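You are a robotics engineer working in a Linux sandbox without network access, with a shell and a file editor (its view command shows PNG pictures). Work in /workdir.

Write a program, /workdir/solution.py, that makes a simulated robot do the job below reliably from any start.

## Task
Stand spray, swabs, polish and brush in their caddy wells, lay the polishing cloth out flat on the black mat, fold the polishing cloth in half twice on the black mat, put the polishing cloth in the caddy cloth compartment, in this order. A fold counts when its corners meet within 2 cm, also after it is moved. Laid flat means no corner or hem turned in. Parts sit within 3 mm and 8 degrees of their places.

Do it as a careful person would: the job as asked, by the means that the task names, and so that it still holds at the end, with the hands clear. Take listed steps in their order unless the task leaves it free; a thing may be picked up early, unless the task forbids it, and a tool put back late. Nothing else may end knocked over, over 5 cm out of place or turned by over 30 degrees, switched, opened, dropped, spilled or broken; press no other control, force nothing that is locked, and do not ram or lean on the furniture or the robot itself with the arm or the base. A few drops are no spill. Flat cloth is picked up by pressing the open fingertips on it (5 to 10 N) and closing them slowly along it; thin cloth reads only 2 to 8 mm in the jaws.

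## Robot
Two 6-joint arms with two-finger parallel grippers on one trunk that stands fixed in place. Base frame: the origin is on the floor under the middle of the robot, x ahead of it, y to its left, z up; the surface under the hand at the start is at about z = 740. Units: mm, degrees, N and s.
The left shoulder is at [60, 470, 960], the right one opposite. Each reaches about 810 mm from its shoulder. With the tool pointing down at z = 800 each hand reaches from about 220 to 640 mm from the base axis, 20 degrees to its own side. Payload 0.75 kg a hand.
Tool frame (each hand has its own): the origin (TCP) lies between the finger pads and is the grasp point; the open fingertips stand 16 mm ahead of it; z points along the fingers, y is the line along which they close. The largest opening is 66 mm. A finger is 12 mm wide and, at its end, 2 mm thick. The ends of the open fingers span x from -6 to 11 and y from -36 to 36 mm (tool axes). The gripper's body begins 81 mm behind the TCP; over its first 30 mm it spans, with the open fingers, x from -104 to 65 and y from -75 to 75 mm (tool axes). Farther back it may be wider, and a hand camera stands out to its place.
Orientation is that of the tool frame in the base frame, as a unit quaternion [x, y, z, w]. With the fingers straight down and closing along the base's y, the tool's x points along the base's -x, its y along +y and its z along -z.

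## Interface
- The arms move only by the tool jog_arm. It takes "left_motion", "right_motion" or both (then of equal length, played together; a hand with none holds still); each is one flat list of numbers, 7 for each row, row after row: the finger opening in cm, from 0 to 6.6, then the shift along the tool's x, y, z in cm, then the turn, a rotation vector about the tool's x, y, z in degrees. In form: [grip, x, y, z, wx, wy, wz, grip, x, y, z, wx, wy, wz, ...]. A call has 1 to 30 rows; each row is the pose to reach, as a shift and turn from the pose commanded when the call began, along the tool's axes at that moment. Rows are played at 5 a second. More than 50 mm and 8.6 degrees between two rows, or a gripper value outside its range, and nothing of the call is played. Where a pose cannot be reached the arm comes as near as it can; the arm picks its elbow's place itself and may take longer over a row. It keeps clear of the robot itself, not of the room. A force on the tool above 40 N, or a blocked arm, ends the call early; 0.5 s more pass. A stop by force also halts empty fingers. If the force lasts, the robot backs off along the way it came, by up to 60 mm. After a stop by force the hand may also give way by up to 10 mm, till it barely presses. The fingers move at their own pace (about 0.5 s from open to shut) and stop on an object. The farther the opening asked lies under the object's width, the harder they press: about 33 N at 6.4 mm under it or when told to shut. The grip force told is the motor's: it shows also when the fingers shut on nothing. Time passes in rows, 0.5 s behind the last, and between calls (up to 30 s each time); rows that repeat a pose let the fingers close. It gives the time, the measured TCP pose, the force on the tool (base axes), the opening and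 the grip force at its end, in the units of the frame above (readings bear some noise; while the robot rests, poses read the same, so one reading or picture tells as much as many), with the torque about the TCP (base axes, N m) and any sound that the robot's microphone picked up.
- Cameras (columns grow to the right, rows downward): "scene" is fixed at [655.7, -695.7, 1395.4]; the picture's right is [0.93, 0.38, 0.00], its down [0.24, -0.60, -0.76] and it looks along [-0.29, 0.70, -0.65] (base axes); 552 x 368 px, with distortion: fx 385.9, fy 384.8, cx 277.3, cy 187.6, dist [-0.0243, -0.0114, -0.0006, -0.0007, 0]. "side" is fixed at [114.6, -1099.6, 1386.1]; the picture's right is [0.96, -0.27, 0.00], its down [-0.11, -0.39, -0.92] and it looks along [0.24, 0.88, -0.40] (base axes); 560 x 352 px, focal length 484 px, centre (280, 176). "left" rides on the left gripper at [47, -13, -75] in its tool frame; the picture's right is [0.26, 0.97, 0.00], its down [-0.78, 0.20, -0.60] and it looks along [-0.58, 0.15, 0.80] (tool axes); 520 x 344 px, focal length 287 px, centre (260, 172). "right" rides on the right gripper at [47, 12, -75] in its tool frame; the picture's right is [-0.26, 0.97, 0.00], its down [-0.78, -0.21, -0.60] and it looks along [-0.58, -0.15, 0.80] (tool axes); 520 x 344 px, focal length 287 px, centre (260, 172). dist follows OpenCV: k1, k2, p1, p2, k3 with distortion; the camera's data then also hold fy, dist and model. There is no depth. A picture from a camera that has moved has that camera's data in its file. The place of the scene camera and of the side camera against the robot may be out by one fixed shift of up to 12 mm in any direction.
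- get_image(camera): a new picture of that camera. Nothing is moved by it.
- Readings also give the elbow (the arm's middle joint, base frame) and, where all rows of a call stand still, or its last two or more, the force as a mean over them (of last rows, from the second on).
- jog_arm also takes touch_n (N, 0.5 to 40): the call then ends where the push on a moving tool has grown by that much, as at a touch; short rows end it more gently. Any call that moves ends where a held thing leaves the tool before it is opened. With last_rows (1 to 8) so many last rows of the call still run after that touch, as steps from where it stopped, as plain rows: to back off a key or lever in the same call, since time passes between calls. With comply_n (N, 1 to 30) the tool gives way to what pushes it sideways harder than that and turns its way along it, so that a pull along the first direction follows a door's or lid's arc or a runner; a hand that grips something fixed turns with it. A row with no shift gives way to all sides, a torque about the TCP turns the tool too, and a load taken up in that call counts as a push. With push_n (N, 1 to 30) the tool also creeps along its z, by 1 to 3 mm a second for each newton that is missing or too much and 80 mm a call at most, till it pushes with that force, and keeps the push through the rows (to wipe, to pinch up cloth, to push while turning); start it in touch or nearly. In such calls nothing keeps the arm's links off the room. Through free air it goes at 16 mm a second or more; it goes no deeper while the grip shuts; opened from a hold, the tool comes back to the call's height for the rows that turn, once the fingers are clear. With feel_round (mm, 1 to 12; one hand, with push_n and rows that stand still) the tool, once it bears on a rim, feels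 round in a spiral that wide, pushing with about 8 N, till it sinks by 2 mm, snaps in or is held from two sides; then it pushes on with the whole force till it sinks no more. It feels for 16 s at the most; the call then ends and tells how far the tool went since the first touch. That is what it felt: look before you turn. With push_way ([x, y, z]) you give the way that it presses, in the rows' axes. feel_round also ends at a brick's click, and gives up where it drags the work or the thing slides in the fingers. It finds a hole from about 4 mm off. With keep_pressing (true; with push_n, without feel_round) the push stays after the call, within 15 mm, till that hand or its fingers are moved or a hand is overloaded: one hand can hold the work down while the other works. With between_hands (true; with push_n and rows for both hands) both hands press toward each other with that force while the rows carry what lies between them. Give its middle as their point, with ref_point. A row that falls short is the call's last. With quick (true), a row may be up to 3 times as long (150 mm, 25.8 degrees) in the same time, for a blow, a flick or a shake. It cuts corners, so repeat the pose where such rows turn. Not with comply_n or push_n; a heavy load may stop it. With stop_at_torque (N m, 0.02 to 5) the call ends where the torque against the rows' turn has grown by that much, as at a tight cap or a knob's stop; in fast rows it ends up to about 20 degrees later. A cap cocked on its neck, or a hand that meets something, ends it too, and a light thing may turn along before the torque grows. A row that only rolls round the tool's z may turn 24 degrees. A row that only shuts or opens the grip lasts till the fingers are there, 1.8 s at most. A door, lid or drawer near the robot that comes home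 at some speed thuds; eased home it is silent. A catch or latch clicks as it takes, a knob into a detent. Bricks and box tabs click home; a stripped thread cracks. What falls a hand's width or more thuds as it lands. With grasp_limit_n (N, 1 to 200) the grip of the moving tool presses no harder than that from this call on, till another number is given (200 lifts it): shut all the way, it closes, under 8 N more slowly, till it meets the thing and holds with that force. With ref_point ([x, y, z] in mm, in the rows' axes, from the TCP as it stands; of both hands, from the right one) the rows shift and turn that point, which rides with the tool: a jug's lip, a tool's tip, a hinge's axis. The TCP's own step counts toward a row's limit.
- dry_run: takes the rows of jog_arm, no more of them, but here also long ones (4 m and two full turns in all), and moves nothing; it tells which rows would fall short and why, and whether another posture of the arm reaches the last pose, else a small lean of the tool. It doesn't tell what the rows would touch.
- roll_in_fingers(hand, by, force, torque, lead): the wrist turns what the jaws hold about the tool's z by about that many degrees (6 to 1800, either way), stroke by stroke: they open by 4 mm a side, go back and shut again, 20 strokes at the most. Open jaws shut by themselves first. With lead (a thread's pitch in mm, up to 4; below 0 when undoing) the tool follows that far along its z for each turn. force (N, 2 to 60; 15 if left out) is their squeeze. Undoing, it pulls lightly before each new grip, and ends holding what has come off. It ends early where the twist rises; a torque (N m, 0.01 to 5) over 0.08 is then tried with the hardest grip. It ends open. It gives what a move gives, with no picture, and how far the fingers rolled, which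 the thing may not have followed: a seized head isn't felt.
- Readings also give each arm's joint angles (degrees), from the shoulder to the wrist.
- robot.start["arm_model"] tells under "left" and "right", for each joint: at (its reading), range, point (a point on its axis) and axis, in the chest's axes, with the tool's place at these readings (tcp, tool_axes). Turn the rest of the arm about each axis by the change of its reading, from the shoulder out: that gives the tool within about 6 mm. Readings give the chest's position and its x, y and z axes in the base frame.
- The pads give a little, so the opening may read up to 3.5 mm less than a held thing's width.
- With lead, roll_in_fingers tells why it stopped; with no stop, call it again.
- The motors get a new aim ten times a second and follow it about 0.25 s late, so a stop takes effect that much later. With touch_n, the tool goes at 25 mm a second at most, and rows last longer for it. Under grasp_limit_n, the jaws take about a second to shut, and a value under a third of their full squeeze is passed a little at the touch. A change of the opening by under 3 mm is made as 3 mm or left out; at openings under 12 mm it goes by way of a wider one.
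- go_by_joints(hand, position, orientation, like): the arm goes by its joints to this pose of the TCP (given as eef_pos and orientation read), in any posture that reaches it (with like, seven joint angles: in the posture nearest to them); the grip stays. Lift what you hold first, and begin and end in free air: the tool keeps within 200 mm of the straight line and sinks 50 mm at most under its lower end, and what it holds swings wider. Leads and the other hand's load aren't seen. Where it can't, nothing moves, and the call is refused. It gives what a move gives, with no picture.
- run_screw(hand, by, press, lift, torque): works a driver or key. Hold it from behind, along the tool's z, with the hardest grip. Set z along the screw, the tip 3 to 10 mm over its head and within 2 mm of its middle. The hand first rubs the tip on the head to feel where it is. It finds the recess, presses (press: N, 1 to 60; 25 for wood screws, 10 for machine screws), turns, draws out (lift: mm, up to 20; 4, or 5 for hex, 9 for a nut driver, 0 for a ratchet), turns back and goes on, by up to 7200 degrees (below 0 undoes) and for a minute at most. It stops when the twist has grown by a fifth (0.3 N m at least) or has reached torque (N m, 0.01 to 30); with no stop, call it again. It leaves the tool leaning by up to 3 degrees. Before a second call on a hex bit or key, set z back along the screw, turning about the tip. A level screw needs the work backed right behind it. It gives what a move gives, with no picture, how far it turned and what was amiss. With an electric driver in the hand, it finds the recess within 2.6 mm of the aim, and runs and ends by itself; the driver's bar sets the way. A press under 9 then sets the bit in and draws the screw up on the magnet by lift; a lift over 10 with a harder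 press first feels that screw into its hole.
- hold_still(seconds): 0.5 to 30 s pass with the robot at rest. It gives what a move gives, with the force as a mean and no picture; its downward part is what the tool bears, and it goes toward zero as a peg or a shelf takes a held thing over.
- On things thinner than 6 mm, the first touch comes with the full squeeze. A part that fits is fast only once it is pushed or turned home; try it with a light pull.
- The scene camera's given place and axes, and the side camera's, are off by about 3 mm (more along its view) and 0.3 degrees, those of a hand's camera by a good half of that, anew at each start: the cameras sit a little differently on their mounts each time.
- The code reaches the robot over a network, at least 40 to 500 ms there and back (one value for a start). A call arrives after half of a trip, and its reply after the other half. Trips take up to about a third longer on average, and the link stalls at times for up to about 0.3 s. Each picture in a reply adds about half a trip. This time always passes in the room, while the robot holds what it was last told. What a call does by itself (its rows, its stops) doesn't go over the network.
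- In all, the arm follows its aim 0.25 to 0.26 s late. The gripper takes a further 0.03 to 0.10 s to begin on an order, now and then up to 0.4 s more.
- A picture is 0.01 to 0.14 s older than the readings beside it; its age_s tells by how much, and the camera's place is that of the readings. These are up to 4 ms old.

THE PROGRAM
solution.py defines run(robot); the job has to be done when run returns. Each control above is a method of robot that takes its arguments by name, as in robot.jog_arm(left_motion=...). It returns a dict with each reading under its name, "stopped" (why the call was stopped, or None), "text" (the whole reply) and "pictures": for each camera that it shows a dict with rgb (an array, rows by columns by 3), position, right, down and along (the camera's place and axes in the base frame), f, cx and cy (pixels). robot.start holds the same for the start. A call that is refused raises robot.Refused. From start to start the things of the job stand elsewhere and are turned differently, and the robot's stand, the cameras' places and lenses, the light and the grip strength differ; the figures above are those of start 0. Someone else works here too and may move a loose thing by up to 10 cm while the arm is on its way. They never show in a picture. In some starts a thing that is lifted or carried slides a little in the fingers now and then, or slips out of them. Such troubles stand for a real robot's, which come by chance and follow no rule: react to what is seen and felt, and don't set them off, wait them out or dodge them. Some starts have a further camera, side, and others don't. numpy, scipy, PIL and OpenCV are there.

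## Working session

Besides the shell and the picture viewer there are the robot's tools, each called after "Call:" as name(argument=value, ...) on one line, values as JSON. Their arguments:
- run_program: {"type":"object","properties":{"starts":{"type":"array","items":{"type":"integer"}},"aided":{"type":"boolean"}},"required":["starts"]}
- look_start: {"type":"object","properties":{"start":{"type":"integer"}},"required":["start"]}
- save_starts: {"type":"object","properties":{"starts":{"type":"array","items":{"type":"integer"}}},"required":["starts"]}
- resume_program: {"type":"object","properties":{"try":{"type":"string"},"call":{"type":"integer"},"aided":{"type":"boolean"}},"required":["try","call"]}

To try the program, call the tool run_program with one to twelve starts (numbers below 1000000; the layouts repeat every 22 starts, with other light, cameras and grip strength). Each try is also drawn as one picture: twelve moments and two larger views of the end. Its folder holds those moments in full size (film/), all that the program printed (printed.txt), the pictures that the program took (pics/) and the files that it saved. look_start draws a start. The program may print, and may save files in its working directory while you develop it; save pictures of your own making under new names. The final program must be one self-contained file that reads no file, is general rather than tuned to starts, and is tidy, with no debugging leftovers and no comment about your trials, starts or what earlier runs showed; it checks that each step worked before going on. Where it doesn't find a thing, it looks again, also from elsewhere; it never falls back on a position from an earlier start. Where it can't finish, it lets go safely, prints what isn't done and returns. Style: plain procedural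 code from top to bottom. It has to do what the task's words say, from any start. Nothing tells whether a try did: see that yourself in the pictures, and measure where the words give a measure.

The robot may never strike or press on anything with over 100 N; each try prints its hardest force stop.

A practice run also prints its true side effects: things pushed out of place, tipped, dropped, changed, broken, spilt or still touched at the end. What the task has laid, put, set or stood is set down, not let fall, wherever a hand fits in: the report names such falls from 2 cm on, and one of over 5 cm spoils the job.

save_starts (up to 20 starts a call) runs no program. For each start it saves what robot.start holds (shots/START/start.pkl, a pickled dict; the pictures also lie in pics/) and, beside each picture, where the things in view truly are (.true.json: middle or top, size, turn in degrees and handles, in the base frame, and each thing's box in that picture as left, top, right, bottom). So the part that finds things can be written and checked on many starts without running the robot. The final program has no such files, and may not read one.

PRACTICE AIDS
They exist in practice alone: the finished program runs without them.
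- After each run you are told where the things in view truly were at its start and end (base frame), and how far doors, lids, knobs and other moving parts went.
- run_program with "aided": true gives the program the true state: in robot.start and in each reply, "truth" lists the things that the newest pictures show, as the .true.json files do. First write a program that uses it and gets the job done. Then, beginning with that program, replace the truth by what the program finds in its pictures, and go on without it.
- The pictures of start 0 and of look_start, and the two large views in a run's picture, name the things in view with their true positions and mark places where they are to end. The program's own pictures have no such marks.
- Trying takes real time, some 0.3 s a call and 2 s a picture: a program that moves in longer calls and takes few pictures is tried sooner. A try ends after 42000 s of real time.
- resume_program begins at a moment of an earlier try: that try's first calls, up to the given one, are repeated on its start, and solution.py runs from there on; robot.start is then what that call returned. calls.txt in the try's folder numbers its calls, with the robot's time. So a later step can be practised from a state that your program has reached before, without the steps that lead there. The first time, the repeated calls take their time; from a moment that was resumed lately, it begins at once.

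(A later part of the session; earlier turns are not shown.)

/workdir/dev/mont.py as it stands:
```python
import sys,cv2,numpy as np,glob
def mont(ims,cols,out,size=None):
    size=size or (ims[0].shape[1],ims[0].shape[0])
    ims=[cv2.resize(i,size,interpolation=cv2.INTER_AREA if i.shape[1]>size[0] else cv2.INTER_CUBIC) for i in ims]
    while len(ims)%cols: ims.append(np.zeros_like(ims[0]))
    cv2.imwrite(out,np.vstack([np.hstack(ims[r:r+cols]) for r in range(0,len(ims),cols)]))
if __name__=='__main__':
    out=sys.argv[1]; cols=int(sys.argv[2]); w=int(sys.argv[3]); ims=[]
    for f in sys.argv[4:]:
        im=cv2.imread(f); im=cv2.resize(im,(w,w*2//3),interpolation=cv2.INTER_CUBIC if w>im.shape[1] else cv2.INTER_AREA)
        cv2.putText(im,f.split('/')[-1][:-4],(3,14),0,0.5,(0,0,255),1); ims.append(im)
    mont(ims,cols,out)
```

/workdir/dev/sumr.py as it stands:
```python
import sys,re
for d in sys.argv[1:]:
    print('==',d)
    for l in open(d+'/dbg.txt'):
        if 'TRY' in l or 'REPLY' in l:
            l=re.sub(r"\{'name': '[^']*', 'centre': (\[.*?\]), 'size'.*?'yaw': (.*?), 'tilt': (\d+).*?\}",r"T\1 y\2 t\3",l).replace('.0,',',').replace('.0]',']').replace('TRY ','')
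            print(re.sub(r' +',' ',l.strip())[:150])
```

Call:
run_program(starts=[22044,22045,22046,22048,22049,22051,22054,22055,22057,22058,22060,22063], aided=true)

```text
start 22044: the program ran to its end; ended at 951 s after 695 calls; force stops 0; side effects: none; picture: runs/062_start22044/film.png
truly, at the start (base frame, mm): spray bottle middle [293.0, 143.0, 791.0], turned 93.0 degrees; swab tube middle [340.0, 249.0, 781.0], turned -36.0 degrees; polish bottle middle [308.0, 427.0, 777.0], turned 44.0 degrees; lens brush middle [363.0, 410.0, 780.0], turned -122.0 degrees; polishing cloth middle [544.0, -66.0, 756.0], its own corners [[564.0, 45.0, 741.0], [556.0, -48.0, 741.0], [621.0, -171.0, 745.0], [433.0, -35.0, 741.0]], 31% lying open; black mat top [479.0, -76.0, 740.0], turned -93.0 degrees; caddy cloth compartment top [495.0, 229.0, 744.0], turned -93.0 degrees; disc care caddy middle [497.0, 269.0, 753.0], turned -93.0 degrees
truly, at the end (base frame, mm): spray bottle middle [577.0, 364.0, 795.0], turned 50.0 degrees; swab tube middle [528.0, 367.0, 785.0], turned -131.0 degrees; polish bottle middle [479.0, 369.0, 781.0], turned -17.0 degrees; lens brush middle [434.0, 372.0, 784.0], turned 10.0 degrees; polishing cloth middle [544.0, -66.0, 756.0], its own corners [[564.0, 45.0, 741.0], [556.0, -48.0, 741.0], [621.0, -171.0, 745.0], [433.0, -35.0, 741.0]], 31% lying open; black mat top [479.0, -76.0, 740.0], turned -93.0 degrees; caddy cloth compartment top [495.0, 229.0, 744.0], turned -93.0 degrees; disc care caddy middle [497.0, 268.0, 753.0], turned -93.0 degrees

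start 22045: the program ran to its end; ended at 606 s after 514 calls; force stops 0; side effects: none; picture: runs/062_start22045/film.png
truly, at the start (base frame, mm): spray bottle middle [348.0, 228.0, 791.0], turned -139.0 degrees; swab tube middle [366.0, 93.0, 781.0], turned 29.0 degrees; polish bottle middle [323.0, 313.0, 777.0], turned 102.0 degrees; lens brush middle [309.0, 403.0, 780.0], turned -59.0 degrees; polishing cloth middle [595.0, -124.0, 753.0], its own corners [[610.0, -9.0, 741.0], [605.0, -108.0, 741.0], [636.0, -265.0, 741.0], [472.0, -119.0, 741.0]], 35% lying open; black mat top [494.0, -73.0, 740.0], turned -94.0 degrees; caddy cloth compartment top [515.0, 232.0, 744.0], turned -94.0 degrees; disc care caddy middle [517.0, 272.0, 753.0], turned -94.0 degrees
truly, at the end (base frame, mm): spray bottle middle [348.0, 228.0, 791.0], turned -139.0 degrees; swab tube middle [548.0, 369.0, 785.0], turned 176.0 degrees; polish bottle middle [499.0, 373.0, 781.0], turned 27.0 degrees; lens brush middle [455.0, 376.0, 784.0], turned -60.0 degrees; polishing cloth middle [595.0, -124.0, 753.0], its own corners [[610.0, -9.0, 741.0], [605.0, -108.0, 741.0], [636.0, -265.0, 741.0], [472.0, -119.0, 741.0]], 35% lying open; black mat top [494.0, -73.0, 740.0], turned -94.0 degrees; caddy cloth compartment top [513.0, 232.0, 744.0], turned -94.0 degrees; disc care caddy middle [516.0, 272.0, 753.0], turned -94.0 degrees

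start 22046: the program ran to its end; ended at 836 s after 605 calls; force stops 1, the hardest at 40 N; side effects: none; picture: runs/062_start22046/film.png
truly, at the start (base frame, mm): spray bottle middle [320.0, 141.0, 791.0], turned 13.0 degrees; swab tube middle [345.0, 429.0, 781.0], turned -164.0 degrees; polish bottle middle [362.0, 231.0, 777.0], turned -114.0 degrees; lens brush middle [348.0, 370.0, 780.0], turned -121.0 degrees; polishing cloth middle [557.0, -151.0, 754.0], its own corners [[552.0, -34.0, 741.0], [571.0, -123.0, 742.0], [655.0, -274.0, 741.0], [438.0, -162.0, 741.0]], 34% lying open; black mat top [496.0, -123.0, 740.0], turned -96.0 degrees; caddy cloth compartment top [527.0, 181.0, 744.0], turned -96.0 degrees; disc care caddy middle [531.0, 220.0, 753.0], turned -96.0 degrees
truly, at the end (base frame, mm): spray bottle middle [616.0, 311.0, 795.0], turned 73.0 degrees; swab tube middle [345.0, 429.0, 781.0], turned -164.0 degrees; polish bottle middle [518.0, 322.0, 781.0], turned 137.0 degrees; lens brush middle [474.0, 326.0, 784.0], turned -135.0 degrees; polishing cloth middle [557.0, -151.0, 754.0], its own corners [[552.0, -34.0, 741.0], [571.0, -123.0, 742.0], [655.0, -274.0, 741.0], [438.0, -162.0, 741.0]], 34% lying open; black mat top [496.0, -123.0, 740.0], turned -96.0 degrees; caddy cloth compartment top [527.0, 180.0, 744.0], turned -96.0 degrees; disc care caddy middle [531.0, 220.0, 753.0], turned -96.0 degrees

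start 22048: the program ran to its end; ended at 770 s after 571 calls; force stops 0; side effects: none; picture: runs/062_start22048/film.png
truly, at the start (base frame, mm): spray bottle middle [294.0, 294.0, 791.0], turned 152.0 degrees; swab tube middle [308.0, 6.0, 781.0], turned 15.0 degrees; polish bottle middle [260.0, 459.0, 777.0], turned 154.0 degrees; lens brush middle [265.0, 347.0, 780.0], turned -115.0 degrees; polishing cloth middle [503.0, -26.0, 754.0], its own corners [[482.0, 83.0, 741.0], [496.0, -14.0, 742.0], [603.0, -148.0, 741.0], [393.0, -39.0, 743.0]], 34% lying open; black mat top [486.0, -12.0, 740.0], turned -83.0 degrees; caddy cloth compartment top [449.0, 292.0, 744.0], turned -83.0 degrees; disc care caddy middle [444.0, 331.0, 753.0], turned -83.0 degrees
truly, at the end (base frame, mm): spray bottle middle [506.0, 438.0, 795.0], turned 19.0 degrees; swab tube middle [457.0, 432.0, 785.0], turned 70.0 degrees; polish bottle middle [409.0, 427.0, 781.0], turned 33.0 degrees; lens brush middle [265.0, 347.0, 780.0], turned -115.0 degrees; polishing cloth middle [503.0, -26.0, 754.0], its own corners [[482.0, 83.0, 741.0], [496.0, -14.0, 742.0], [603.0, -148.0, 741.0], [393.0, -39.0, 743.0]], 34% lying open; black mat top [486.0, -12.0, 740.0], turned -83.0 degrees; caddy cloth compartment top [449.0, 292.0, 744.0], turned -83.0 degrees; disc care caddy middle [444.0, 331.0, 753.0], turned -83.0 degrees

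start 22049: the program ran to its end; ended at 549 s after 493 calls; force stops 0; side effects: none; picture: runs/062_start22049/film.png
truly, at the start (base frame, mm): spray bottle middle [334.0, 16.0, 791.0], turned 15.0 degrees; swab tube middle [288.0, 275.0, 781.0], turned -70.0 degrees; polish bottle middle [366.0, 105.0, 777.0], turned 125.0 degrees; lens brush middle [316.0, 476.0, 780.0], turned -75.0 degrees; polishing cloth middle [453.0, -148.0, 754.0], its own corners [[407.0, -35.0, 741.0], [458.0, -112.0, 741.0], [595.0, -231.0, 741.0], [347.0, -209.0, 741.0]], 36% lying open; black mat top [413.0, -41.0, 740.0], turned -92.0 degrees; caddy cloth compartment top [422.0, 264.0, 744.0], turned -92.0 degrees; disc care caddy middle [424.0, 304.0, 753.0], turned -92.0 degrees
truly, at the end (base frame, mm): spray bottle middle [334.0, 16.0, 791.0], turned 15.0 degrees; swab tube middle [298.0, 257.0, 753.0], turned -173.0 degrees; polish bottle middle [402.0, 404.0, 781.0], turned 18.0 degrees; lens brush middle [316.0, 476.0, 780.0], turned -75.0 degrees; polishing cloth middle [453.0, -148.0, 754.0], its own corners [[407.0, -35.0, 741.0], [458.0, -112.0, 741.0], [595.0, -231.0, 741.0], [347.0, -209.0, 741.0]], 36% lying open; black mat top [413.0, -41.0, 740.0], turned -92.0 degrees; caddy cloth compartment top [422.0, 264.0, 744.0], turned -92.0 degrees; disc care caddy middle [424.0, 304.0, 753.0], turned -92.0 degrees

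start 22051: the program ran to its end; ended at 897 s after 638 calls; force stops 0; side effects: none; picture: runs/062_start22051/film.png
truly, at the start (base frame, mm): spray bottle middle [363.0, 90.0, 791.0], turned 99.0 degrees; swab tube middle [296.0, 154.0, 781.0], turned -126.0 degrees; polish bottle middle [328.0, 336.0, 777.0], turned 17.0 degrees; lens brush middle [328.0, 419.0, 780.0], turned -91.0 degrees; polishing cloth middle [528.0, -193.0, 753.0], its own corners [[525.0, -74.0, 741.0], [539.0, -170.0, 741.0], [633.0, -315.0, 741.0], [415.0, -202.0, 741.0]], 34% lying open; black mat top [487.0, -75.0, 740.0], turned -92.0 degrees; caddy cloth compartment top [498.0, 230.0, 744.0], turned -92.0 degrees; disc care caddy middle [500.0, 270.0, 753.0], turned -92.0 degrees
truly, at the end (base frame, mm): spray bottle middle [577.0, 366.0, 795.0], turned 132.0 degrees; swab tube middle [527.0, 369.0, 785.0], turned 176.0 degrees; polish bottle middle [328.0, 336.0, 777.0], turned 17.0 degrees; lens brush middle [336.0, 463.0, 749.0], turned -16.0 degrees; polishing cloth middle [528.0, -193.0, 753.0], its own corners [[525.0, -74.0, 741.0], [539.0, -170.0, 741.0], [633.0, -315.0, 741.0], [415.0, -202.0, 741.0]], 34% lying open; black mat top [487.0, -75.0, 740.0], turned -92.0 degrees; caddy cloth compartment top [497.0, 230.0, 744.0], turned -92.0 degrees; disc care caddy middle [499.0, 270.0, 753.0], turned -92.0 degrees

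start 22054: the program ran to its end; ended at 735 s after 502 calls; force stops 0; side effects: none; picture: runs/062_start22054/film.png
truly, at the start (base frame, mm): spray bottle middle [405.0, 45.0, 791.0], turned -75.0 degrees; swab tube middle [369.0, -42.0, 781.0], turned -133.0 degrees; polish bottle middle [325.0, 430.0, 777.0], turned -161.0 degrees; lens brush middle [437.0, 420.0, 780.0], turned -86.0 degrees; polishing cloth middle [497.0, -122.0, 755.0], its own corners [[472.0, -15.0, 741.0], [507.0, -93.0, 741.0], [601.0, -238.0, 741.0], [385.0, -130.0, 741.0]], 34% lying open; black mat top [438.0, -108.0, 740.0], turned -96.0 degrees; caddy cloth compartment top [471.0, 196.0, 744.0], turned -96.0 degrees; disc care caddy middle [475.0, 235.0, 753.0], turned -96.0 degrees
truly, at the end (base frame, mm): spray bottle middle [405.0, 45.0, 791.0], turned -75.0 degrees; swab tube middle [369.0, -42.0, 781.0], turned -133.0 degrees; polish bottle middle [383.0, 397.0, 752.0], turned 122.0 degrees; lens brush middle [418.0, 341.0, 784.0], turned 95.0 degrees; polishing cloth middle [497.0, -122.0, 755.0], its own corners [[472.0, -15.0, 741.0], [507.0, -93.0, 741.0], [601.0, -238.0, 741.0], [385.0, -130.0, 741.0]], 34% lying open; black mat top [438.0, -108.0, 740.0], turned -96.0 degrees; caddy cloth compartment top [471.0, 196.0, 744.0], turned -96.0 degrees; disc care caddy middle [475.0, 235.0, 753.0], turned -96.0 degrees

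start 22055: the program ran to its end; ended at 592 s after 492 calls; force stops 0; side effects: none; picture: runs/062_start22055/film.png
truly, at the start (base frame, mm): spray bottle middle [332.0, 174.0, 791.0], turned 32.0 degrees; swab tube middle [333.0, 430.0, 781.0], turned -113.0 degrees; polish bottle middle [333.0, 301.0, 777.0], turned -166.0 degrees; lens brush middle [298.0, 376.0, 780.0], turned -84.0 degrees; polishing cloth middle [520.0, -192.0, 753.0], its own corners [[526.0, -79.0, 741.0], [533.0, -176.0, 741.0], [573.0, -352.0, 741.0], [392.0, -190.0, 741.0]], 37% lying open; black mat top [471.0, -85.0, 740.0], turned -93.0 degrees; caddy cloth compartment top [489.0, 220.0, 744.0], turned -93.0 degrees; disc care caddy middle [492.0, 260.0, 753.0], turned -93.0 degrees
truly, at the end (base frame, mm): spray bottle middle [365.0, 131.0, 756.0], turned -179.0 degrees; swab tube middle [333.0, 430.0, 781.0], turned -113.0 degrees; polish bottle middle [333.0, 301.0, 777.0], turned -166.0 degrees; lens brush middle [429.0, 363.0, 784.0], turned -39.0 degrees; polishing cloth middle [520.0, -192.0, 753.0], its own corners [[526.0, -79.0, 741.0], [533.0, -176.0, 741.0], [573.0, -352.0, 741.0], [392.0, -190.0, 741.0]], 37% lying open; black mat top [471.0, -85.0, 740.0], turned -93.0 degrees; caddy cloth compartment top [489.0, 220.0, 744.0], turned -93.0 degrees; disc care caddy middle [492.0, 260.0, 753.0], turned -93.0 degrees

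start 22057: the program ran to its end; ended at 714 s after 581 calls; force stops 0; side effects: none; picture: runs/062_start22057/film.png
truly, at the start (base frame, mm): spray bottle middle [346.0, 42.0, 791.0], turned -160.0 degrees; swab tube middle [275.0, 399.0, 781.0], turned 40.0 degrees; polish bottle middle [273.0, 318.0, 777.0], turned -141.0 degrees; lens brush middle [314.0, 243.0, 780.0], turned -124.0 degrees; polishing cloth middle [583.0, -101.0, 754.0], its own corners [[564.0, 12.0, 741.0], [593.0, -72.0, 741.0], [689.0, -222.0, 741.0], [468.0, -112.0, 741.0]], 36% lying open; black mat top [480.0, -79.0, 740.0], turned -90.0 degrees; caddy cloth compartment top [482.0, 227.0, 744.0], turned -90.0 degrees; disc care caddy middle [482.0, 266.0, 753.0], turned -90.0 degrees
truly, at the end (base frame, mm): spray bottle middle [346.0, 42.0, 791.0], turned -160.0 degrees; swab tube middle [507.0, 366.0, 785.0], turned -101.0 degrees; polish bottle middle [297.0, 283.0, 752.0], turned 93.0 degrees; lens brush middle [415.0, 366.0, 784.0], turned -95.0 degrees; polishing cloth middle [583.0, -101.0, 754.0], its own corners [[564.0, 12.0, 741.0], [593.0, -72.0, 741.0], [689.0, -222.0, 741.0], [468.0, -112.0, 741.0]], 36% lying open; black mat top [480.0, -79.0, 740.0], turned -90.0 degrees; caddy cloth compartment top [482.0, 227.0, 744.0], turned -90.0 degrees; disc care caddy middle [482.0, 266.0, 753.0], turned -90.0 degrees

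start 22058: the program ran to its end; ended at 702 s after 600 calls; force stops 0; side effects: none; picture: runs/062_start22058/film.png
truly, at the start (base frame, mm): spray bottle middle [458.0, 37.0, 791.0], turned -168.0 degrees; swab tube middle [355.0, 422.0, 781.0], turned -36.0 degrees; polish bottle middle [343.0, 216.0, 777.0], turned -129.0 degrees; lens brush middle [317.0, 331.0, 780.0], turned -63.0 degrees; polishing cloth middle [591.0, -88.0, 756.0], its own corners [[531.0, 4.0, 741.0], [587.0, -75.0, 741.0], [705.0, -202.0, 741.0], [523.0, -101.0, 741.0]], 32% lying open; black mat top [483.0, -109.0, 740.0], turned -93.0 degrees; caddy cloth compartment top [501.0, 196.0, 744.0], turned -93.0 degrees; disc care caddy middle [503.0, 235.0, 753.0], turned -93.0 degrees
truly, at the end (base frame, mm): spray bottle middle [584.0, 330.0, 795.0], turned -29.0 degrees; swab tube middle [355.0, 422.0, 781.0], turned -36.0 degrees; polish bottle middle [486.0, 336.0, 781.0], turned 3.0 degrees; lens brush middle [441.0, 339.0, 784.0], turned -98.0 degrees; polishing cloth middle [591.0, -88.0, 756.0], its own corners [[531.0, 4.0, 741.0], [587.0, -75.0, 741.0], [705.0, -202.0, 741.0], [523.0, -101.0, 741.0]], 32% lying open; black mat top [483.0, -109.0, 740.0], turned -93.0 degrees; caddy cloth compartment top [501.0, 196.0, 744.0], turned -93.0 degrees; disc care caddy middle [504.0, 235.0, 753.0], turned -93.0 degrees

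start 22060: the program ran to its end; ended at 654 s after 512 calls; force stops 0; side effects: none; picture: runs/062_start22060/film.png
truly, at the start (base frame, mm): spray bottle middle [330.0, 233.0, 791.0], turned 69.0 degrees; swab tube middle [329.0, 68.0, 781.0], turned -58.0 degrees; polish bottle middle [317.0, 324.0, 777.0], turned 139.0 degrees; lens brush middle [268.0, 302.0, 780.0], turned -93.0 degrees; polishing cloth middle [500.0, -26.0, 756.0], its own corners [[456.0, 73.0, 741.0], [500.0, -6.0, 741.0], [612.0, -134.0, 741.0], [393.0, -34.0, 741.0]], 33% lying open; black mat top [504.0, -48.0, 740.0], turned -87.0 degrees; caddy cloth compartment top [487.0, 257.0, 744.0], turned -87.0 degrees; disc care caddy middle [485.0, 297.0, 753.0], turned -87.0 degrees
truly, at the end (base frame, mm): spray bottle middle [553.0, 400.0, 795.0], turned 172.0 degrees; swab tube middle [503.0, 397.0, 785.0], turned -8.0 degrees; polish bottle middle [456.0, 395.0, 781.0], turned 105.0 degrees; lens brush middle [268.0, 302.0, 780.0], turned -93.0 degrees; polishing cloth middle [500.0, -26.0, 756.0], its own corners [[456.0, 73.0, 741.0], [500.0, -6.0, 741.0], [612.0, -134.0, 741.0], [393.0, -34.0, 741.0]], 33% lying open; black mat top [504.0, -48.0, 740.0], turned -87.0 degrees; caddy cloth compartment top [487.0, 257.0, 744.0], turned -87.0 degrees; disc care caddy middle [485.0, 297.0, 753.0], turned -87.0 degrees

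start 22063: the program ran to its end; ended at 679 s after 512 calls; force stops 0; side effects: none; picture: runs/062_start22063/film.png
truly, at the start (base frame, mm): spray bottle middle [314.0, 316.0, 791.0], turned 150.0 degrees; swab tube middle [447.0, 64.0, 781.0], turned 145.0 degrees; polish bottle middle [337.0, 265.0, 777.0], turned 172.0 degrees; lens brush middle [419.0, 439.0, 780.0], turned -75.0 degrees; polishing cloth middle [475.0, -132.0, 755.0], its own corners [[468.0, -16.0, 741.0], [494.0, -99.0, 741.0], [571.0, -256.0, 741.0], [387.0, -138.0, 741.0]], 35% lying open; black mat top [463.0, -87.0, 740.0], turned -95.0 degrees; caddy cloth compartment top [491.0, 217.0, 744.0], turned -95.0 degrees; disc care caddy middle [494.0, 257.0, 753.0], turned -95.0 degrees
truly, at the end (base frame, mm): spray bottle middle [577.0, 349.0, 795.0], turned -110.0 degrees; swab tube middle [528.0, 354.0, 785.0], turned 20.0 degrees; polish bottle middle [337.0, 265.0, 777.0], turned 172.0 degrees; lens brush middle [436.0, 363.0, 784.0], turned -169.0 degrees; polishing cloth middle [475.0, -132.0, 755.0], its own corners [[468.0, -16.0, 741.0], [494.0, -99.0, 741.0], [571.0, -256.0, 741.0], [387.0, -138.0, 741.0]], 35% lying open; black mat top [463.0, -87.0, 740.0], turned -95.0 degrees; caddy cloth compartment top [491.0, 217.0, 744.0], turned -95.0 degrees; disc care caddy middle [495.0, 257.0, 753.0], turned -95.0 degrees
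```

```bash
cd /workdir && cp dev/final_060.py solution.py; for d in runs/062_*; do echo $d $(python3 dev/sumr.py $d | grep -E 'toppled|DONE|FAIL|goal|RE' | sed -E 's/^\[[0-9]+ t[0-9]+\] //; s/toppled (\w+) .* t([0-9]+)$/|\1 t\2/; s/goal.*/g/; s/^RE(\w+) .*/R\1/'); done; python3 dev/sumr.py runs/062_start22049 runs/062_start22051 runs/062_start22054 runs/062_start22055 runs/062_start22057 | awk '/^==/{print; next} /toppled/{buf=""; n=0} {if(n++<13) buf=buf"\n"$0} /FAIL/{print buf}' | cut -c1-130
```

```text
runs/062_start22044 |spray t90 g g RPLY DONE spray |swabs t89 g g g g DONE swabs |polish t90 g g g g DONE polish Rbrush g g g g FAIL call budget of the test
runs/062_start22045 |swabs t89 g g g g DONE swabs |polish t90 g g g g DONE polish |brush t90 g g g g DONE brush
runs/062_start22046 |polish t90 Rpolish g RPLY g g g DONE polish |brush t90 g g g g DONE brush |spray t80 g g g RPLY Rspray g g DONE spray
runs/062_start22048 |spray t90 Rspray Rspray g g g g DONE spray |swabs t89 g g DONE swabs |polish t90 Rpolish g g g g DONE polish
runs/062_start22049 |swabs t89 Rswabs Rswabs Rswabs Rswabs Rswabs Rswabs FAIL the swabs would not go into its well |polish t90 Rpolish g g g g RPLY RPLY RPLY RPLY DONE polish
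runs/062_start22051 |brush t90 g RPLY g RPLY RPLY g RPLY g RPLY RPLY Rbrush g RPLY g RPLY RPLY g RPLY g RPLY RPLY Rbrush g RPLY g RPLY RPLY g RPLY RPLY RPLY g RPLY Rbrush g RPLY RPLY g RPLY RPLY RPLY g RPLY RPLY g RPLY RPLY FAIL call budget of the test |spray t90 g g g g RPLY DONE spray |swabs t89 g g g g DONE swabs
runs/062_start22054 |polish t90 Rpolish Rpolish Rpolish Rpolish Rpolish Rpolish FAIL the polish would not go into its well |brush t90 Rbrush g g g g DONE brush
runs/062_start22055 |brush t90 Rbrush g g g g DONE brush |spray t90 Rspray Rspray Rspray Rspray Rspray Rspray FAIL the spray would not go into its well
runs/062_start22057 |swabs t89 g g g g DONE swabs |polish t90 Rpolish Rpolish Rpolish Rpolish Rpolish Rpolish FAIL the polish would not go into its well |brush t72 g g g g DONE brush
runs/062_start22058 |polish t90 g g g g DONE polish |brush t90 g g g g DONE brush |spray t80 g g g g RPLY Rspray DONE spray
runs/062_start22060 |spray t80 g g g g RPLY DONE spray |swabs t89 g g g g DONE swabs |polish t90 g g g g DONE polish
runs/062_start22063 |brush t90 g g g g DONE brush |spray t90 g g g g RPLY DONE spray |swabs t89 g g g g DONE swabs
== runs/062_start22049

[51 t57] toppled swabs T[298, 257, 753] y-173.0 t89
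[67 t75] inspect swabs False 0.34 [25.8 51.5 24.2 50. ] [301.7 240.3 781. ] T[298, 257, 753] y-173.0 t89
[67 t75] inspect swabs True 0.87 [100. 81.8 100. 81.8] [300.6 255.2 753. ] T[298, 257, 753] y-173.0 t89
[72 t81] inspect swabs False 0.36 [28.8 57.6 27.3 51.5] [301.4 239.2 781. ] T[298, 257, 753] y-173.0 t89
[72 t81] inspect swabs True 0.86 [ 89.4 80.3 100. 80.3] [300.5 255.2 753. ] T[298, 257, 753] y-173.0 t89
[77 t87] inspect swabs False 0.31 [33.3 42.4 22.7 53. ] [301.2 238.9 781. ] T[298, 257, 753] y-173.0 t89
[77 t87] inspect swabs True 0.85 [ 92.4 80.3 100. 80.3] [300.4 255.1 753. ] T[298, 257, 753] y-173.0 t89
[82 t93] inspect swabs False 0.34 [25.8 42.4 27.3 53. ] [301.3 239.1 781. ] T[298, 257, 753] y-173.0 t89
[82 t93] inspect swabs True 0.85 [ 90.9 83.3 100. 83.3] [300.3 255.1 753. ] T[298, 257, 753] y-173.0 t89
[86 t97] REswabs False False T[298, 257, 753] y-173.0 t89
[102 t115] inspect swabs False 0.33 [19.7 28.8 25.8 28.8] [303.7 223.5 781. ] T[298, 257, 753] y-173.0 t89
[102 t115] inspect swabs True 0.87 [100. 81.8 100. 81.8] [300.2 255. 753. ] T[298, 257, 753] y-173.0 t89
[107 t121] inspect swabs False 0.32 [21.2 39.4 27.3 42.4] [301.9 230.2 781. ] T[298, 257, 753] y-173.0 t89
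== runs/062_start22051

[51 t58] toppled brush T[336, 463, 749] y-16.0 t90
[67 t75] inspect brush False 0.33 [ 9.1 9.1 18.2 62.1] [342.4 468.7 780. ] T[336, 463, 749] y-16.0 t90
[67 t75] inspect brush True 0.91 [63.6 78.8 60.6 78.8] [341.7 462.3 748.8] T[336, 463, 749] y-16.0 t90
[68 t75] goal [340.8 459.1 759.6] [-105.9 45.8]
[69 t75] REPLY stopped in row 30 (left hand): the arm was blocked; the commanded pose is now the measured one ['the left wrist lea
[70 t83] down [ 0.1 -3. 86.1] [2.5, -0.1, -4.7] T[336, 463, 749] y-16.0 t90
[73 t86] grip 0.00 T[336, 463, 749] y-16.0 t90
[79 t98] inspect brush False 0.43 [ 9.1 15.2 22.7 54.5] [343.2 471.5 780. ] T[336, 463, 749] y-16.0 t90
[79 t98] inspect brush True 0.90 [62.1 78.8 60.6 78.8] [341.5 462.3 748.8] T[336, 463, 749] y-16.0 t90
[80 t98] goal [340.6 459.1 759.6] [-105.8 45.8]
[81 t98] REPLY None ['the left wrist leant on something, up to 17 N']
[82 t106] REPLY stopped in row 1 (left hand): the arm was blocked; the commanded pose is now the measured one ['the left wrist lea
[83 t107] down [ 1.3 -5.6 77.2] [-2.4, -1.6, -2.1] T[336, 463, 749] y-16.0 t90
== runs/062_start22054

[51 t78] toppled polish T[383, 397, 752] y122.0 t90
[67 t99] inspect polish False 0.38 [18.2 36.4 19.7 37.9] [392. 410.4 777. ] T[383, 397, 752] y122.0 t90
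[67 t99] inspect polish True 0.90 [56.1 69.7 54.5 69.7] [374.6 398.7 752. ] T[383, 397, 752] y122.0 t90
[72 t107] inspect polish False 0.39 [18.2 28.8 21.2 28.8] [389.2 406.3 777. ] T[383, 397, 752] y122.0 t90
[72 t107] inspect polish True 0.90 [56.1 69.7 54.5 69.7] [374.5 398.7 752. ] T[383, 397, 752] y122.0 t90
[77 t116] inspect polish False 0.38 [22.7 28.8 24.2 28.8] [389.8 407.1 777. ] T[383, 397, 752] y122.0 t90
[77 t116] inspect polish True 0.90 [57.6 69.7 56.1 69.7] [374.3 398.9 752. ] T[383, 397, 752] y122.0 t90
[82 t124] inspect polish False 0.38 [19.7 31.8 22.7 30.3] [388.7 406.4 777. ] T[383, 397, 752] y122.0 t90
[82 t124] inspect polish True 0.90 [57.6 69.7 56.1 69.7] [374.3 398.6 752. ] T[383, 397, 752] y122.0 t90
[86 t130] REpolish False False T[383, 397, 752] y122.0 t90
[102 t151] inspect polish False 0.33 [10.6 30.3 7.6 31.8] [391.7 408.1 777. ] T[383, 397, 752] y122.0 t90
[102 t151] inspect polish True 0.90 [56.1 71.2 53. 71.2] [374.3 398.7 752. ] T[383, 397, 752] y122.0 t90
[107 t160] inspect polish False 0.38 [21.2 7.6 22.7 12.1] [388.7 412.1 777. ] T[383, 397, 752] y122.0 t90
== runs/062_start22055

[280 t332] toppled spray T[365, 131, 756] y-179.0 t90
[296 t350] inspect spray False 0.47 [31.8 65.2 33.3 60.6] [364.9 128.6 791. ] T[365, 131, 756] y-179.0 t90
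[296 t350] inspect spray True 0.89 [100. 80.3 100. 80.3] [366.4 127.7 756. ] T[365, 131, 756] y-179.0 t90
[301 t356] inspect spray False 0.50 [31.8 53. 31.8 53. ] [366.5 129.5 791. ] T[365, 131, 756] y-179.0 t90
[301 t356] inspect spray True 0.90 [100. 81.8 100. 81.8] [366.3 127.5 756. ] T[365, 131, 756] y-179.0 t90
[306 t363] inspect spray False 0.50 [31.8 54.5 30.3 54.5] [366.8 129.6 791. ] T[365, 131, 756] y-179.0 t90
[306 t363] inspect spray True 0.89 [100. 80.3 100. 80.3] [366.2 127.6 756. ] T[365, 131, 756] y-179.0 t90
[311 t370] inspect spray False 0.50 [33.3 54.5 31.8 57.6] [366.8 129.4 791. ] T[365, 131, 756] y-179.0 t90
[311 t370] inspect spray True 0.88 [100. 80.3 100. 80.3] [366.2 127.5 756. ] T[365, 131, 756] y-179.0 t90
[315 t374] REspray False False T[365, 131, 756] y-179.0 t90
[331 t392] inspect spray False 0.43 [34.8 71.2 30.3 69.7] [364.4 128.6 791. ] T[365, 131, 756] y-179.0 t90
[331 t392] inspect spray True 0.91 [100. 78.8 100. 78.8] [366.5 127.6 756. ] T[365, 131, 756] y-179.0 t90
[336 t399] inspect spray False 0.50 [31.8 62.1 33.3 59.1] [366.7 129.7 791. ] T[365, 131, 756] y-179.0 t90
== runs/062_start22057

[210 t270] toppled polish T[298, 268, 752] y92.0 t90
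[226 t286] inspect polish False 0.37 [ 6.1 28.8 7.6 30.3] [323.6 270.6 777. ] T[298, 268, 752] y92.0 t90
[226 t286] inspect polish True 0.90 [51.5 72.7 53. 72.7] [300.8 267.3 752. ] T[298, 268, 752] y92.0 t90
[231 t292] inspect polish False 0.36 [ 3. 39.4 7.6 36.4] [316.4 267.6 777. ] T[298, 268, 752] y92.0 t90
[231 t292] inspect polish True 0.89 [56.1 71.2 56.1 71.2] [300.8 267.2 752. ] T[298, 268, 752] y92.0 t90
[236 t299] inspect polish False 0.35 [ 6.1 30.3 6.1 15.2] [319.9 267. 777. ] T[298, 268, 752] y92.0 t90
[236 t299] inspect polish True 0.89 [51.5 72.7 51.5 72.7] [300.8 267.3 752. ] T[298, 268, 752] y92.0 t90
[241 t306] inspect polish False 0.35 [ 6.1 36.4 7.6 36.4] [318. 267.5 777. ] T[298, 268, 752] y92.0 t90
[241 t306] inspect polish True 0.89 [51.5 71.2 51.5 71.2] [300.7 267.4 752. ] T[298, 268, 752] y92.0 t90
[245 t310] REpolish False False T[298, 268, 752] y92.0 t90
[261 t327] inspect polish False 0.38 [ 6.1 21.2 12.1 37.9] [316.1 267.7 777. ] T[298, 268, 752] y92.0 t90
[261 t327] inspect polish True 0.90 [50. 71.2 50. 71.2] [300.6 267.4 752. ] T[298, 268, 752] y92.0 t90
[266 t333] inspect polish False 0.35 [ 3. 37.9 6.1 36.4] [317.5 267.4 777. ] T[298, 268, 752] y92.0 t90
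```

```bash
cd /workdir && grep -h REPLY runs/062_*/dbg.txt | sed -E 's/^\[[0-9]+ t[0-9]+\] +//; s/the commanded pose is now the measured one//' | cut -c1-200 | sed -E 's/[0-9.-]+/N/g' | sort | uniq -c | sort -rn | head -20; grep -n -B3 -A4 'force on the tool' runs/062_start22046/dbg.txt | cut -c1-170; python3 dev/sumr.py runs/062_start22044 | tail -28 | cut -c1-130; for s in 22048 22054 22055 22046; do grep -E 'search|toppled|inspect|RETRY' runs/062_start$s/dbg.txt | grep -B7 -m1 'RETRY .* None None' | cut -c1-150; echo; done; ls runs/062_start22051/pics | sed -n 25,45p | tr '\n' ' '; python3 dev/mont.py view/x.png 3 560 runs/062_start22049/pics/*067_left.png runs/062_start22054/pics/*067_left.png runs/062_start22055/pics/*296_left.png runs/062_start22057/pics/*226_left.png runs/062_start22051/pics/*051_scene.png start0/pics/000_side.png
```

```text
     12 REPLY None ['the left wrist leant on something, up to N N']
     10 REPLY stopped in row N (left hand): the arm was blocked;  ['the left wrist leant on something, up to N N']
      6 REPLY stopped in row N (left hand): the arm was blocked (hand on something outside);  ['the left wrist leant on something, up to N N']
      4 REPLY None ["left hand out of reach, approached as far as the arm can: row N (row N: the arm would meet the robot's body; short by N mm and N degrees)"]
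      3 REPLY stopped in row N (left hand): it sank and bears again, or is held from two sides;  ['the left tool went since the first touch: [N, N, N]']
      2 REPLY None ['the left tool went since the first touch: [N, N, N]']
      1 REPLY stopped in row N (left hand): the held thing left the tool;  []
      1 REPLY stopped in row N (left hand): the force on the tool passed its limit at N N (the readings are from after the stop);  []
39-[115 t142] search polish True 0.84 [381.6 227.8 752. ] [ 0.3 -0.9  0. ]
40-[115 t142] TRY inspect polish True 0.84 [97.  75.8 97.  75.8] [398.7 188.6 752. ] {'name': 'polish bottle', 'centre': [397.0, 189.0, 752.0], 'size': [24.0, 24.0, 74.0]
41-[116 t142] TRY goal [396.5 195.2 758. ] [-251.6    0. ]
42:[129 t162]    REPLY stopped in row 2 (left hand): the force on the tool passed its limit at 40 N (the readings are from after the stop); the commanded pose is now the 
43-[130 t163] TRY down [-1.5 -0.3  9.6] [-2.1, 0.6, 4.5]  {'name': 'polish bottle', 'centre': [397.0, 189.0, 752.0], 'size': [24.0, 24.0, 74.0], 'yaw': -161.0, 'tilt': 90
44-[133 t167] TRY grip 22.40  {'name': 'polish bottle', 'centre': [397.0, 189.0, 752.0], 'size': [24.0, 24.0, 74.0], 'yaw': -161.0, 'tilt': 90, 'foot_top_z': [735.0, 769.
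45-[134 t174] TRY goal [310.7 -28.2 758. ] [-120.5    0. ]
46-[148 t193] TRY down [ 2.7 -5.6  9.8] [0.9, -0.9, 24.3]  {'name': 'polish bottle', 'centre': [316.0, -26.0, 752.0], 'size': [24.0, 24.0, 74.0], 'yaw': -31.0, 'tilt': 90
[398 t567] down [-1.1 1.1 -1.1] [-2.3, 3.5, 4.8] T[310, 1, 752] y136.0 t90
[401 t571] grip 22.60 T[309, 2, 752] y136.0 t90
[402 t577] goal [294. -1.9 776.7] [ 21.5 -44.2]
[416 t595] down [ 0.1 -1.3 -0. ] [-9, 12, 8.4] T[290, -7, 777] y-80.0 t1
[419 t598] grip 46.20 T[289, -7, 777] y-80.0 t0
[425 t611] inspect polish False 0.81 [86.4 87.9 86.4 87.9] [288.2 -5.2 777. ] T[289, -7, 777] y-80.0 t0
[425 t611] inspect polish True 0.62 [31.8 12.1 27.3 12.1] [280.2 -7.8 752. ] T[289, -7, 777] y-80.0 t0
[468 t661] DONE polish
[551 t755] REbrush None None T[395, 428, 749] y95.0 t90
[567 t773] inspect brush False 0.42 [36.4 36.4 34.8 37.9] [397.3 432.5 780. ] T[395, 428, 749] y95.0 t90
[567 t773] inspect brush True 0.91 [77.3 75.8 74.2 75.8] [391.3 431.5 748.8] T[395, 428, 749] y95.0 t90
[568 t773] goal [384.4 430.8 758. ] [5.7 0. ]
[582 t790] down [-1.2 0.4 -1.6] [-7.1, 2.1, 2.7] T[395, 428, 749] y95.0 t90
[585 t793] grip 16.60 T[395, 431, 749] y95.0 t90
[586 t796] goal [288.2 -3.8 758. ] [43.9 0. ]
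[600 t816] down [ 0.1 -1. -0.1] [-5.5, 12.6, 8] T[297, 1, 749] y134.0 t89
[603 t821] grip 39.60 T[295, 3, 749] y134.0 t90
[609 t833] inspect brush False 0.78 [34.8 18.2 34.8 18.2] [270.2 -18.8 780. ] T[295, 3, 749] y134.0 t90
[609 t833] inspect brush True 0.91 [57.6 80.3 57.6 80.3] [293.1 3.3 748.8] T[295, 3, 749] y134.0 t90
[610 t833] goal [290.7 1. 759.6] [-135.8 45.8]
[623 t851] down [ 1.3 -0.7 2.1] [2, -2.9, 3.2] T[295, 3, 749] y134.0 t90
[626 t855] grip 16.30 T[296, 2, 749] y135.0 t90
[627 t861] goal [297.1 -0.9 776.7] [ 21.5 -44.2]
[642 t880] down [-0.2 -0.7 -0.5] [-9.9, 12.7, 8.2] T[287, -7, 780] y-52.0 t0
[645 t884] grip 39.20 T[286, -7, 780] y-52.0 t0
[651 t897] inspect brush False 0.91 [100. 95.5 100. 95.5] [285.5 -5.3 780. ] T[286, -7, 780] y-52.0 t0
[651 t897] inspect brush True 0.62 [33.3 8.7 33.3 10.4] [283.3 -5.4 748.8] T[286, -7, 780] y-52.0 t0
[693 t947] FAIL call budget of the test
[39 t53] search spray False 0.81 [296.7 297.5 740. ] [0. 0. 1.]
[51 t69] TRY toppled spray {'name': 'spray bottle', 'centre': [310.0, 253.0, 756.0], 'size': [32.0, 32.0, 102.0], 'yaw': -173.0, 'tilt': 90, 'foot_top
[63 t82] search spray False 0.56 [400. 544. 740.] [0. 0. 1.]
[63 t82] search swabs False 0.85 [307.  10. 740.] [0. 0. 1.]
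[63 t82] search polish False 0.93 [262. 463. 740.] [0. 0. 1.]
[63 t82] search brush False 0.94 [265. 352. 740.] [0. 0. 1.]
[65 t86] search spray False 0.12 [381. 432. 740.] [0. 0. 1.]
[68 t90] RETRY spray None None {'name': 'spray bottle', 'centre': [310.0, 253.0, 756.0], 'size': [32.0, 32.0, 102.0], 'yaw': -173.0, 'tilt': 90, 'foot

[299 t441] search brush False 0.83 [453. 207. 740.] [0. 0. 1.]
[309 t454] search brush False 0.77 [449. 206. 740.] [0. 0. 1.]
[312 t458] search brush False 0.83 [452. 206. 740.] [0. 0. 1.]
[324 t474] search brush False 0.79 [451. 205. 740.] [0. 0. 1.]
[328 t478] search brush False 0.83 [448. 205. 740.] [0. 0. 1.]
[340 t494] search brush False 0.78 [453. 207. 740.] [0. 0. 1.]
[343 t497] search brush False 0.83 [453. 207. 740.] [0. 0. 1.]
[356 t516] RETRY brush None None {'name': 'lens brush', 'centre': [429.0, 192.0, 753.0], 'size': [18.0, 18.0, 80.0], 'yaw': -70.0, 'tilt': 90, 'foot_t

[70 t82] search brush False 0.75 [480. 201. 740.] [0. 0. 1.]
[80 t94] search brush False 0.69 [473. 200. 740.] [0. 0. 1.]
[83 t96] search brush False 0.75 [479. 200. 740.] [0. 0. 1.]
[95 t109] search brush False 0.71 [475. 199. 740.] [0. 0. 1.]
[98 t111] search brush False 0.76 [481. 199. 740.] [0. 0. 1.]
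[108 t123] search brush False 0.70 [474. 201. 740.] [0. 0. 1.]
[111 t125] search brush False 0.74 [477. 198. 740.] [0. 0. 1.]
[124 t141] RETRY brush None None {'name': 'lens brush', 'centre': [461.0, 179.0, 753.0], 'size': [18.0, 18.0, 80.0], 'yaw': -29.0, 'tilt': 90, 'foot_t

[65 t84] search polish False 0.75 [399. 174. 740.] [0. 0. 1.]
[68 t86] search polish False 0.69 [402. 174. 740.] [0. 0. 1.]
[78 t99] search polish False 0.73 [401. 203. 740.] [0. 0. 1.]
[80 t102] search polish False 0.72 [397. 184. 740.] [0. 0. 1.]
[83 t104] search polish False 0.70 [403. 172. 740.] [0. 0. 1.]
[85 t106] search polish False 0.74 [399. 174. 740.] [0. 0. 1.]
[88 t109] search polish False 0.69 [405. 171. 740.] [0. 0. 1.]
[99 t125] RETRY polish None None {'name': 'polish bottle', 'centre': [397.0, 189.0, 752.0], 'size': [24.0, 24.0, 74.0], 'yaw': -161.0, 'tilt': 90, 'fo

024_left.json 024_left.png 026_left.json 026_left.png 028_left.json 028_left.png 030_left.json 030_left.png 033_left.json 033_left.png 035_left.json 035_left.png 037_left.json 037_left.png 039_left.json 039_left.png 042_left.json 042_left.png 045_left.json 045_left.png 060_scene.json [ WARN:0@0.024] global loadsave.cpp:275 findDecoder imread_('runs/062_start22054/pics/*067_left.png'): can't open/read file: check file path/integrity
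Traceback (most recent call last):
  File "/workdir/dev/mont.py", line 10, in <module>
    im=cv2.imread(f); im=cv2.resize(im,(w,w*2//3),interpolation=cv2.INTER_CUBIC if w>im.shape[1] else cv2.INTER_AREA)
                                                                                     ^^^^^^^^
AttributeError: 'NoneType' object has no attribute 'shape'
```

View /workdir/view/x.png

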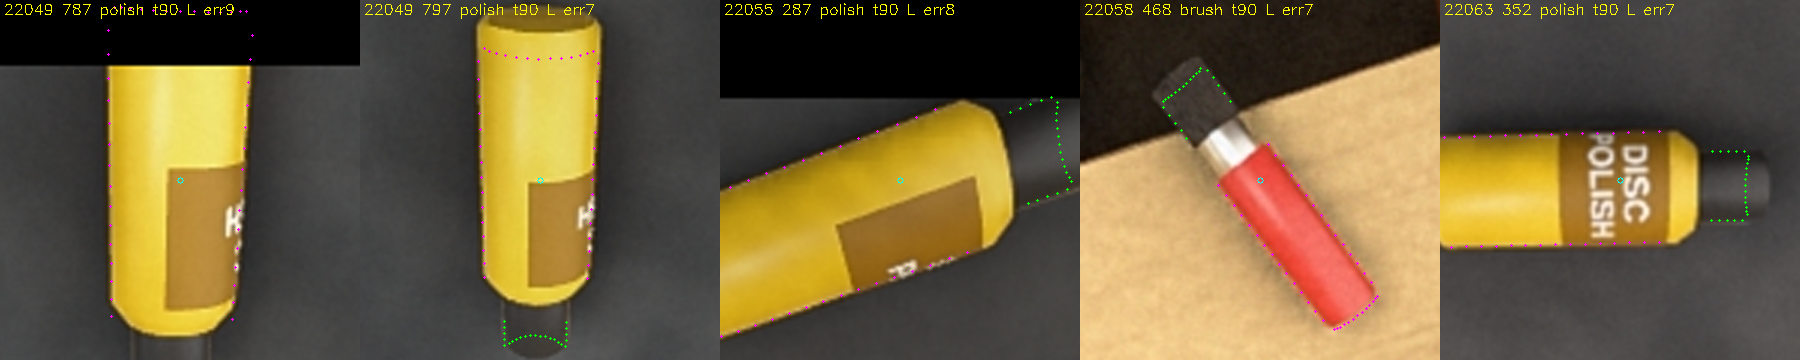

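```bash
cd /workdir; cmp solution.py dev/final_060.py && echo same; p(){ ls runs/062_start$1/pics/*_$3.png | awk -F/ -v n=$2 '{split($NF,a,"_"); if(a[1]+0<=n) l=$0} END{print l}'; }; python3 dev/mont.py view/y.png 3 560 $(p 22049 74 left) $(p 22054 74 left) $(p 22055 303 left) $(p 22057 233 left) $(p 22051 72 scene) start0/pics/000_side.png; grep -H "out of reach" -B3 runs/062_*/dbg.txt | cut -c1-210 | sed 's/runs.062_start//; s/.dbg.txt//'; grep -n 'leant' runs/062_*/dbg.txt | cut -d: -f1 | uniq -c; cat dev/t_right.py
```

```text
same
22049-[450 t509] sight polish [228.7 237.4 740. ] 0.91 [227.0, 242.0, 777.0]
22049-[453 t511] search polish False 0.83 [228.7 234.4 740. ] [0. 0. 1.]
22049-[453 t511] sight polish [228.7 237.5 740. ] 0.82 [227.0, 242.0, 777.0]
22049:[456 t513]    REPLY None ["left hand out of reach, approached as far as the arm can: row 1 (row 1: the arm would meet the robot's body; short by 5.0 mm and 0.0 degrees)"]
22049:[457 t514]    REPLY None ["left hand out of reach, approached as far as the arm can: row 1 (row 1: the arm would meet the robot's body; short by 5.0 mm and 0.0 degrees)"]
22049:[458 t515]    REPLY None ["left hand out of reach, approached as far as the arm can: row 1 (row 1: the arm would meet the robot's body; short by 12.0 mm and 0.0 degrees)"]
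22049:[459 t516]    REPLY None ["left hand out of reach, approached as far as the arm can: row 1 (row 1: the arm would meet the robot's body; short by 11.0 mm and 0.0 degrees)"]
     28 runs/062_start22051/dbg.txt
exec(open('dev/mock.py').read())
import time,collections
rng=np.random.default_rng(1); C=collections.Counter(); tmax=0
N={'spray':'spray bottle','swabs':'swab tube','polish':'polish bottle','brush':'lens brush'}
for st in range(22):
    G={}; exec(compile(open('view/f.py').read(),'sol','exec'),G); m,T=setup(G,st); S=G['S']; G['begin'](m); at=G['at']; UP=G['UP']
    t=T['black mat']; S.x[30:33]=[*t['top'][:2],np.radians(t['yaw']+90)]; S.x[33:36]=[*G['from_frame'](S.x[30:33],(0,345)),S.x[32]]
    cl=G['map_cloth']([G['make_view']('scene',m.start['pictures']['scene'])]); G['map_cloth']=lambda v:cl; G['snap']=lambda n:None; G['calibrate']=lambda v:v
    G['park']('left','right')
    if not all(v in T for v in N.values()): continue
    S.bottles={n:(at(T[v]['centre'],740.),UP) for n,v in N.items()}
    plan=G['plan_righting']; got=[]
    G['plan_righting']=lambda n:(got.append(plan(n)),got[-1])[1]; G['holding']=lambda n:S.opening['left']<1
    G['search_bottle']=lambda v,n,*a,**k:(1,*S.bottles[n]); G['fit_bottle']=lambda v,n,*a:(*S.bottles[n],1)
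    for n in N:
        home=S.bottles[n][0]
        for k in range(4):
            ax=at(G['direction'](rng.uniform(0,6.3)),0); r=G['BOTTLES'][n].body[0]; S.bottles[n]=(home+20*ax+r*UP,ax); res=[]; first=S.bottles[n]
            pts=first[0]+np.linspace(0,G['BOTTLES'][n].cap[2],8)[:,None]*ax
            if (np.abs(G['to_frame'](S.x[33:36],pts))<G['CADDY_HALF']+r).all(1).any() or any(G['norm'](pts[:,:2]-xy).min()<r+q for xy,q,_ in G['other_bottles'](n)) or G['to_frame'](S.x[30:33],pts[3])[0]<-245: continue
            for _ in range(3):
                t0=time.time(); G['right_bottle'](n); tmax=max(tmax,time.time()-t0); P=got[-1]
                if not P: res.append('none'); print(st,n,res,G['to_frame'](S.x[33:36],first[0]).round(),np.degrees(G['heading'](ax)).round(),len(G['free_places'](n)),[int(G['hand_fits'](n,*G['tip_pose']((S.bottles[n][0][:2]+35*S.bottles[n][1][:2],G['heading'](S.bottles[n][1])+f,0.)))) for f in (0,np.pi)],G['norm'](pts[3,:2]-[60,470]).round(),cl and round(cl.share,2)); break
                (p,a),(q,b)=P; f,x=S.bottles[n]; S.bottles[n]=(q+b@a.T@(f-p),b@a.T@x)
                if S.bottles[n][1][2]>.5: res.append('up'); assert abs(S.bottles[n][0][2]-740)<.1 and S.bottles[n][1][2]>.9999; res+=['nograsp']*(G['grasp_axes'](n,S.bottles[n][0]+60*UP) is None); break
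                res.append('laid')
            C[tuple(res)]+=1
        S.bottles[n]=(at(G['well_rim'](n),744.),UP)
print(C,tmax)
```

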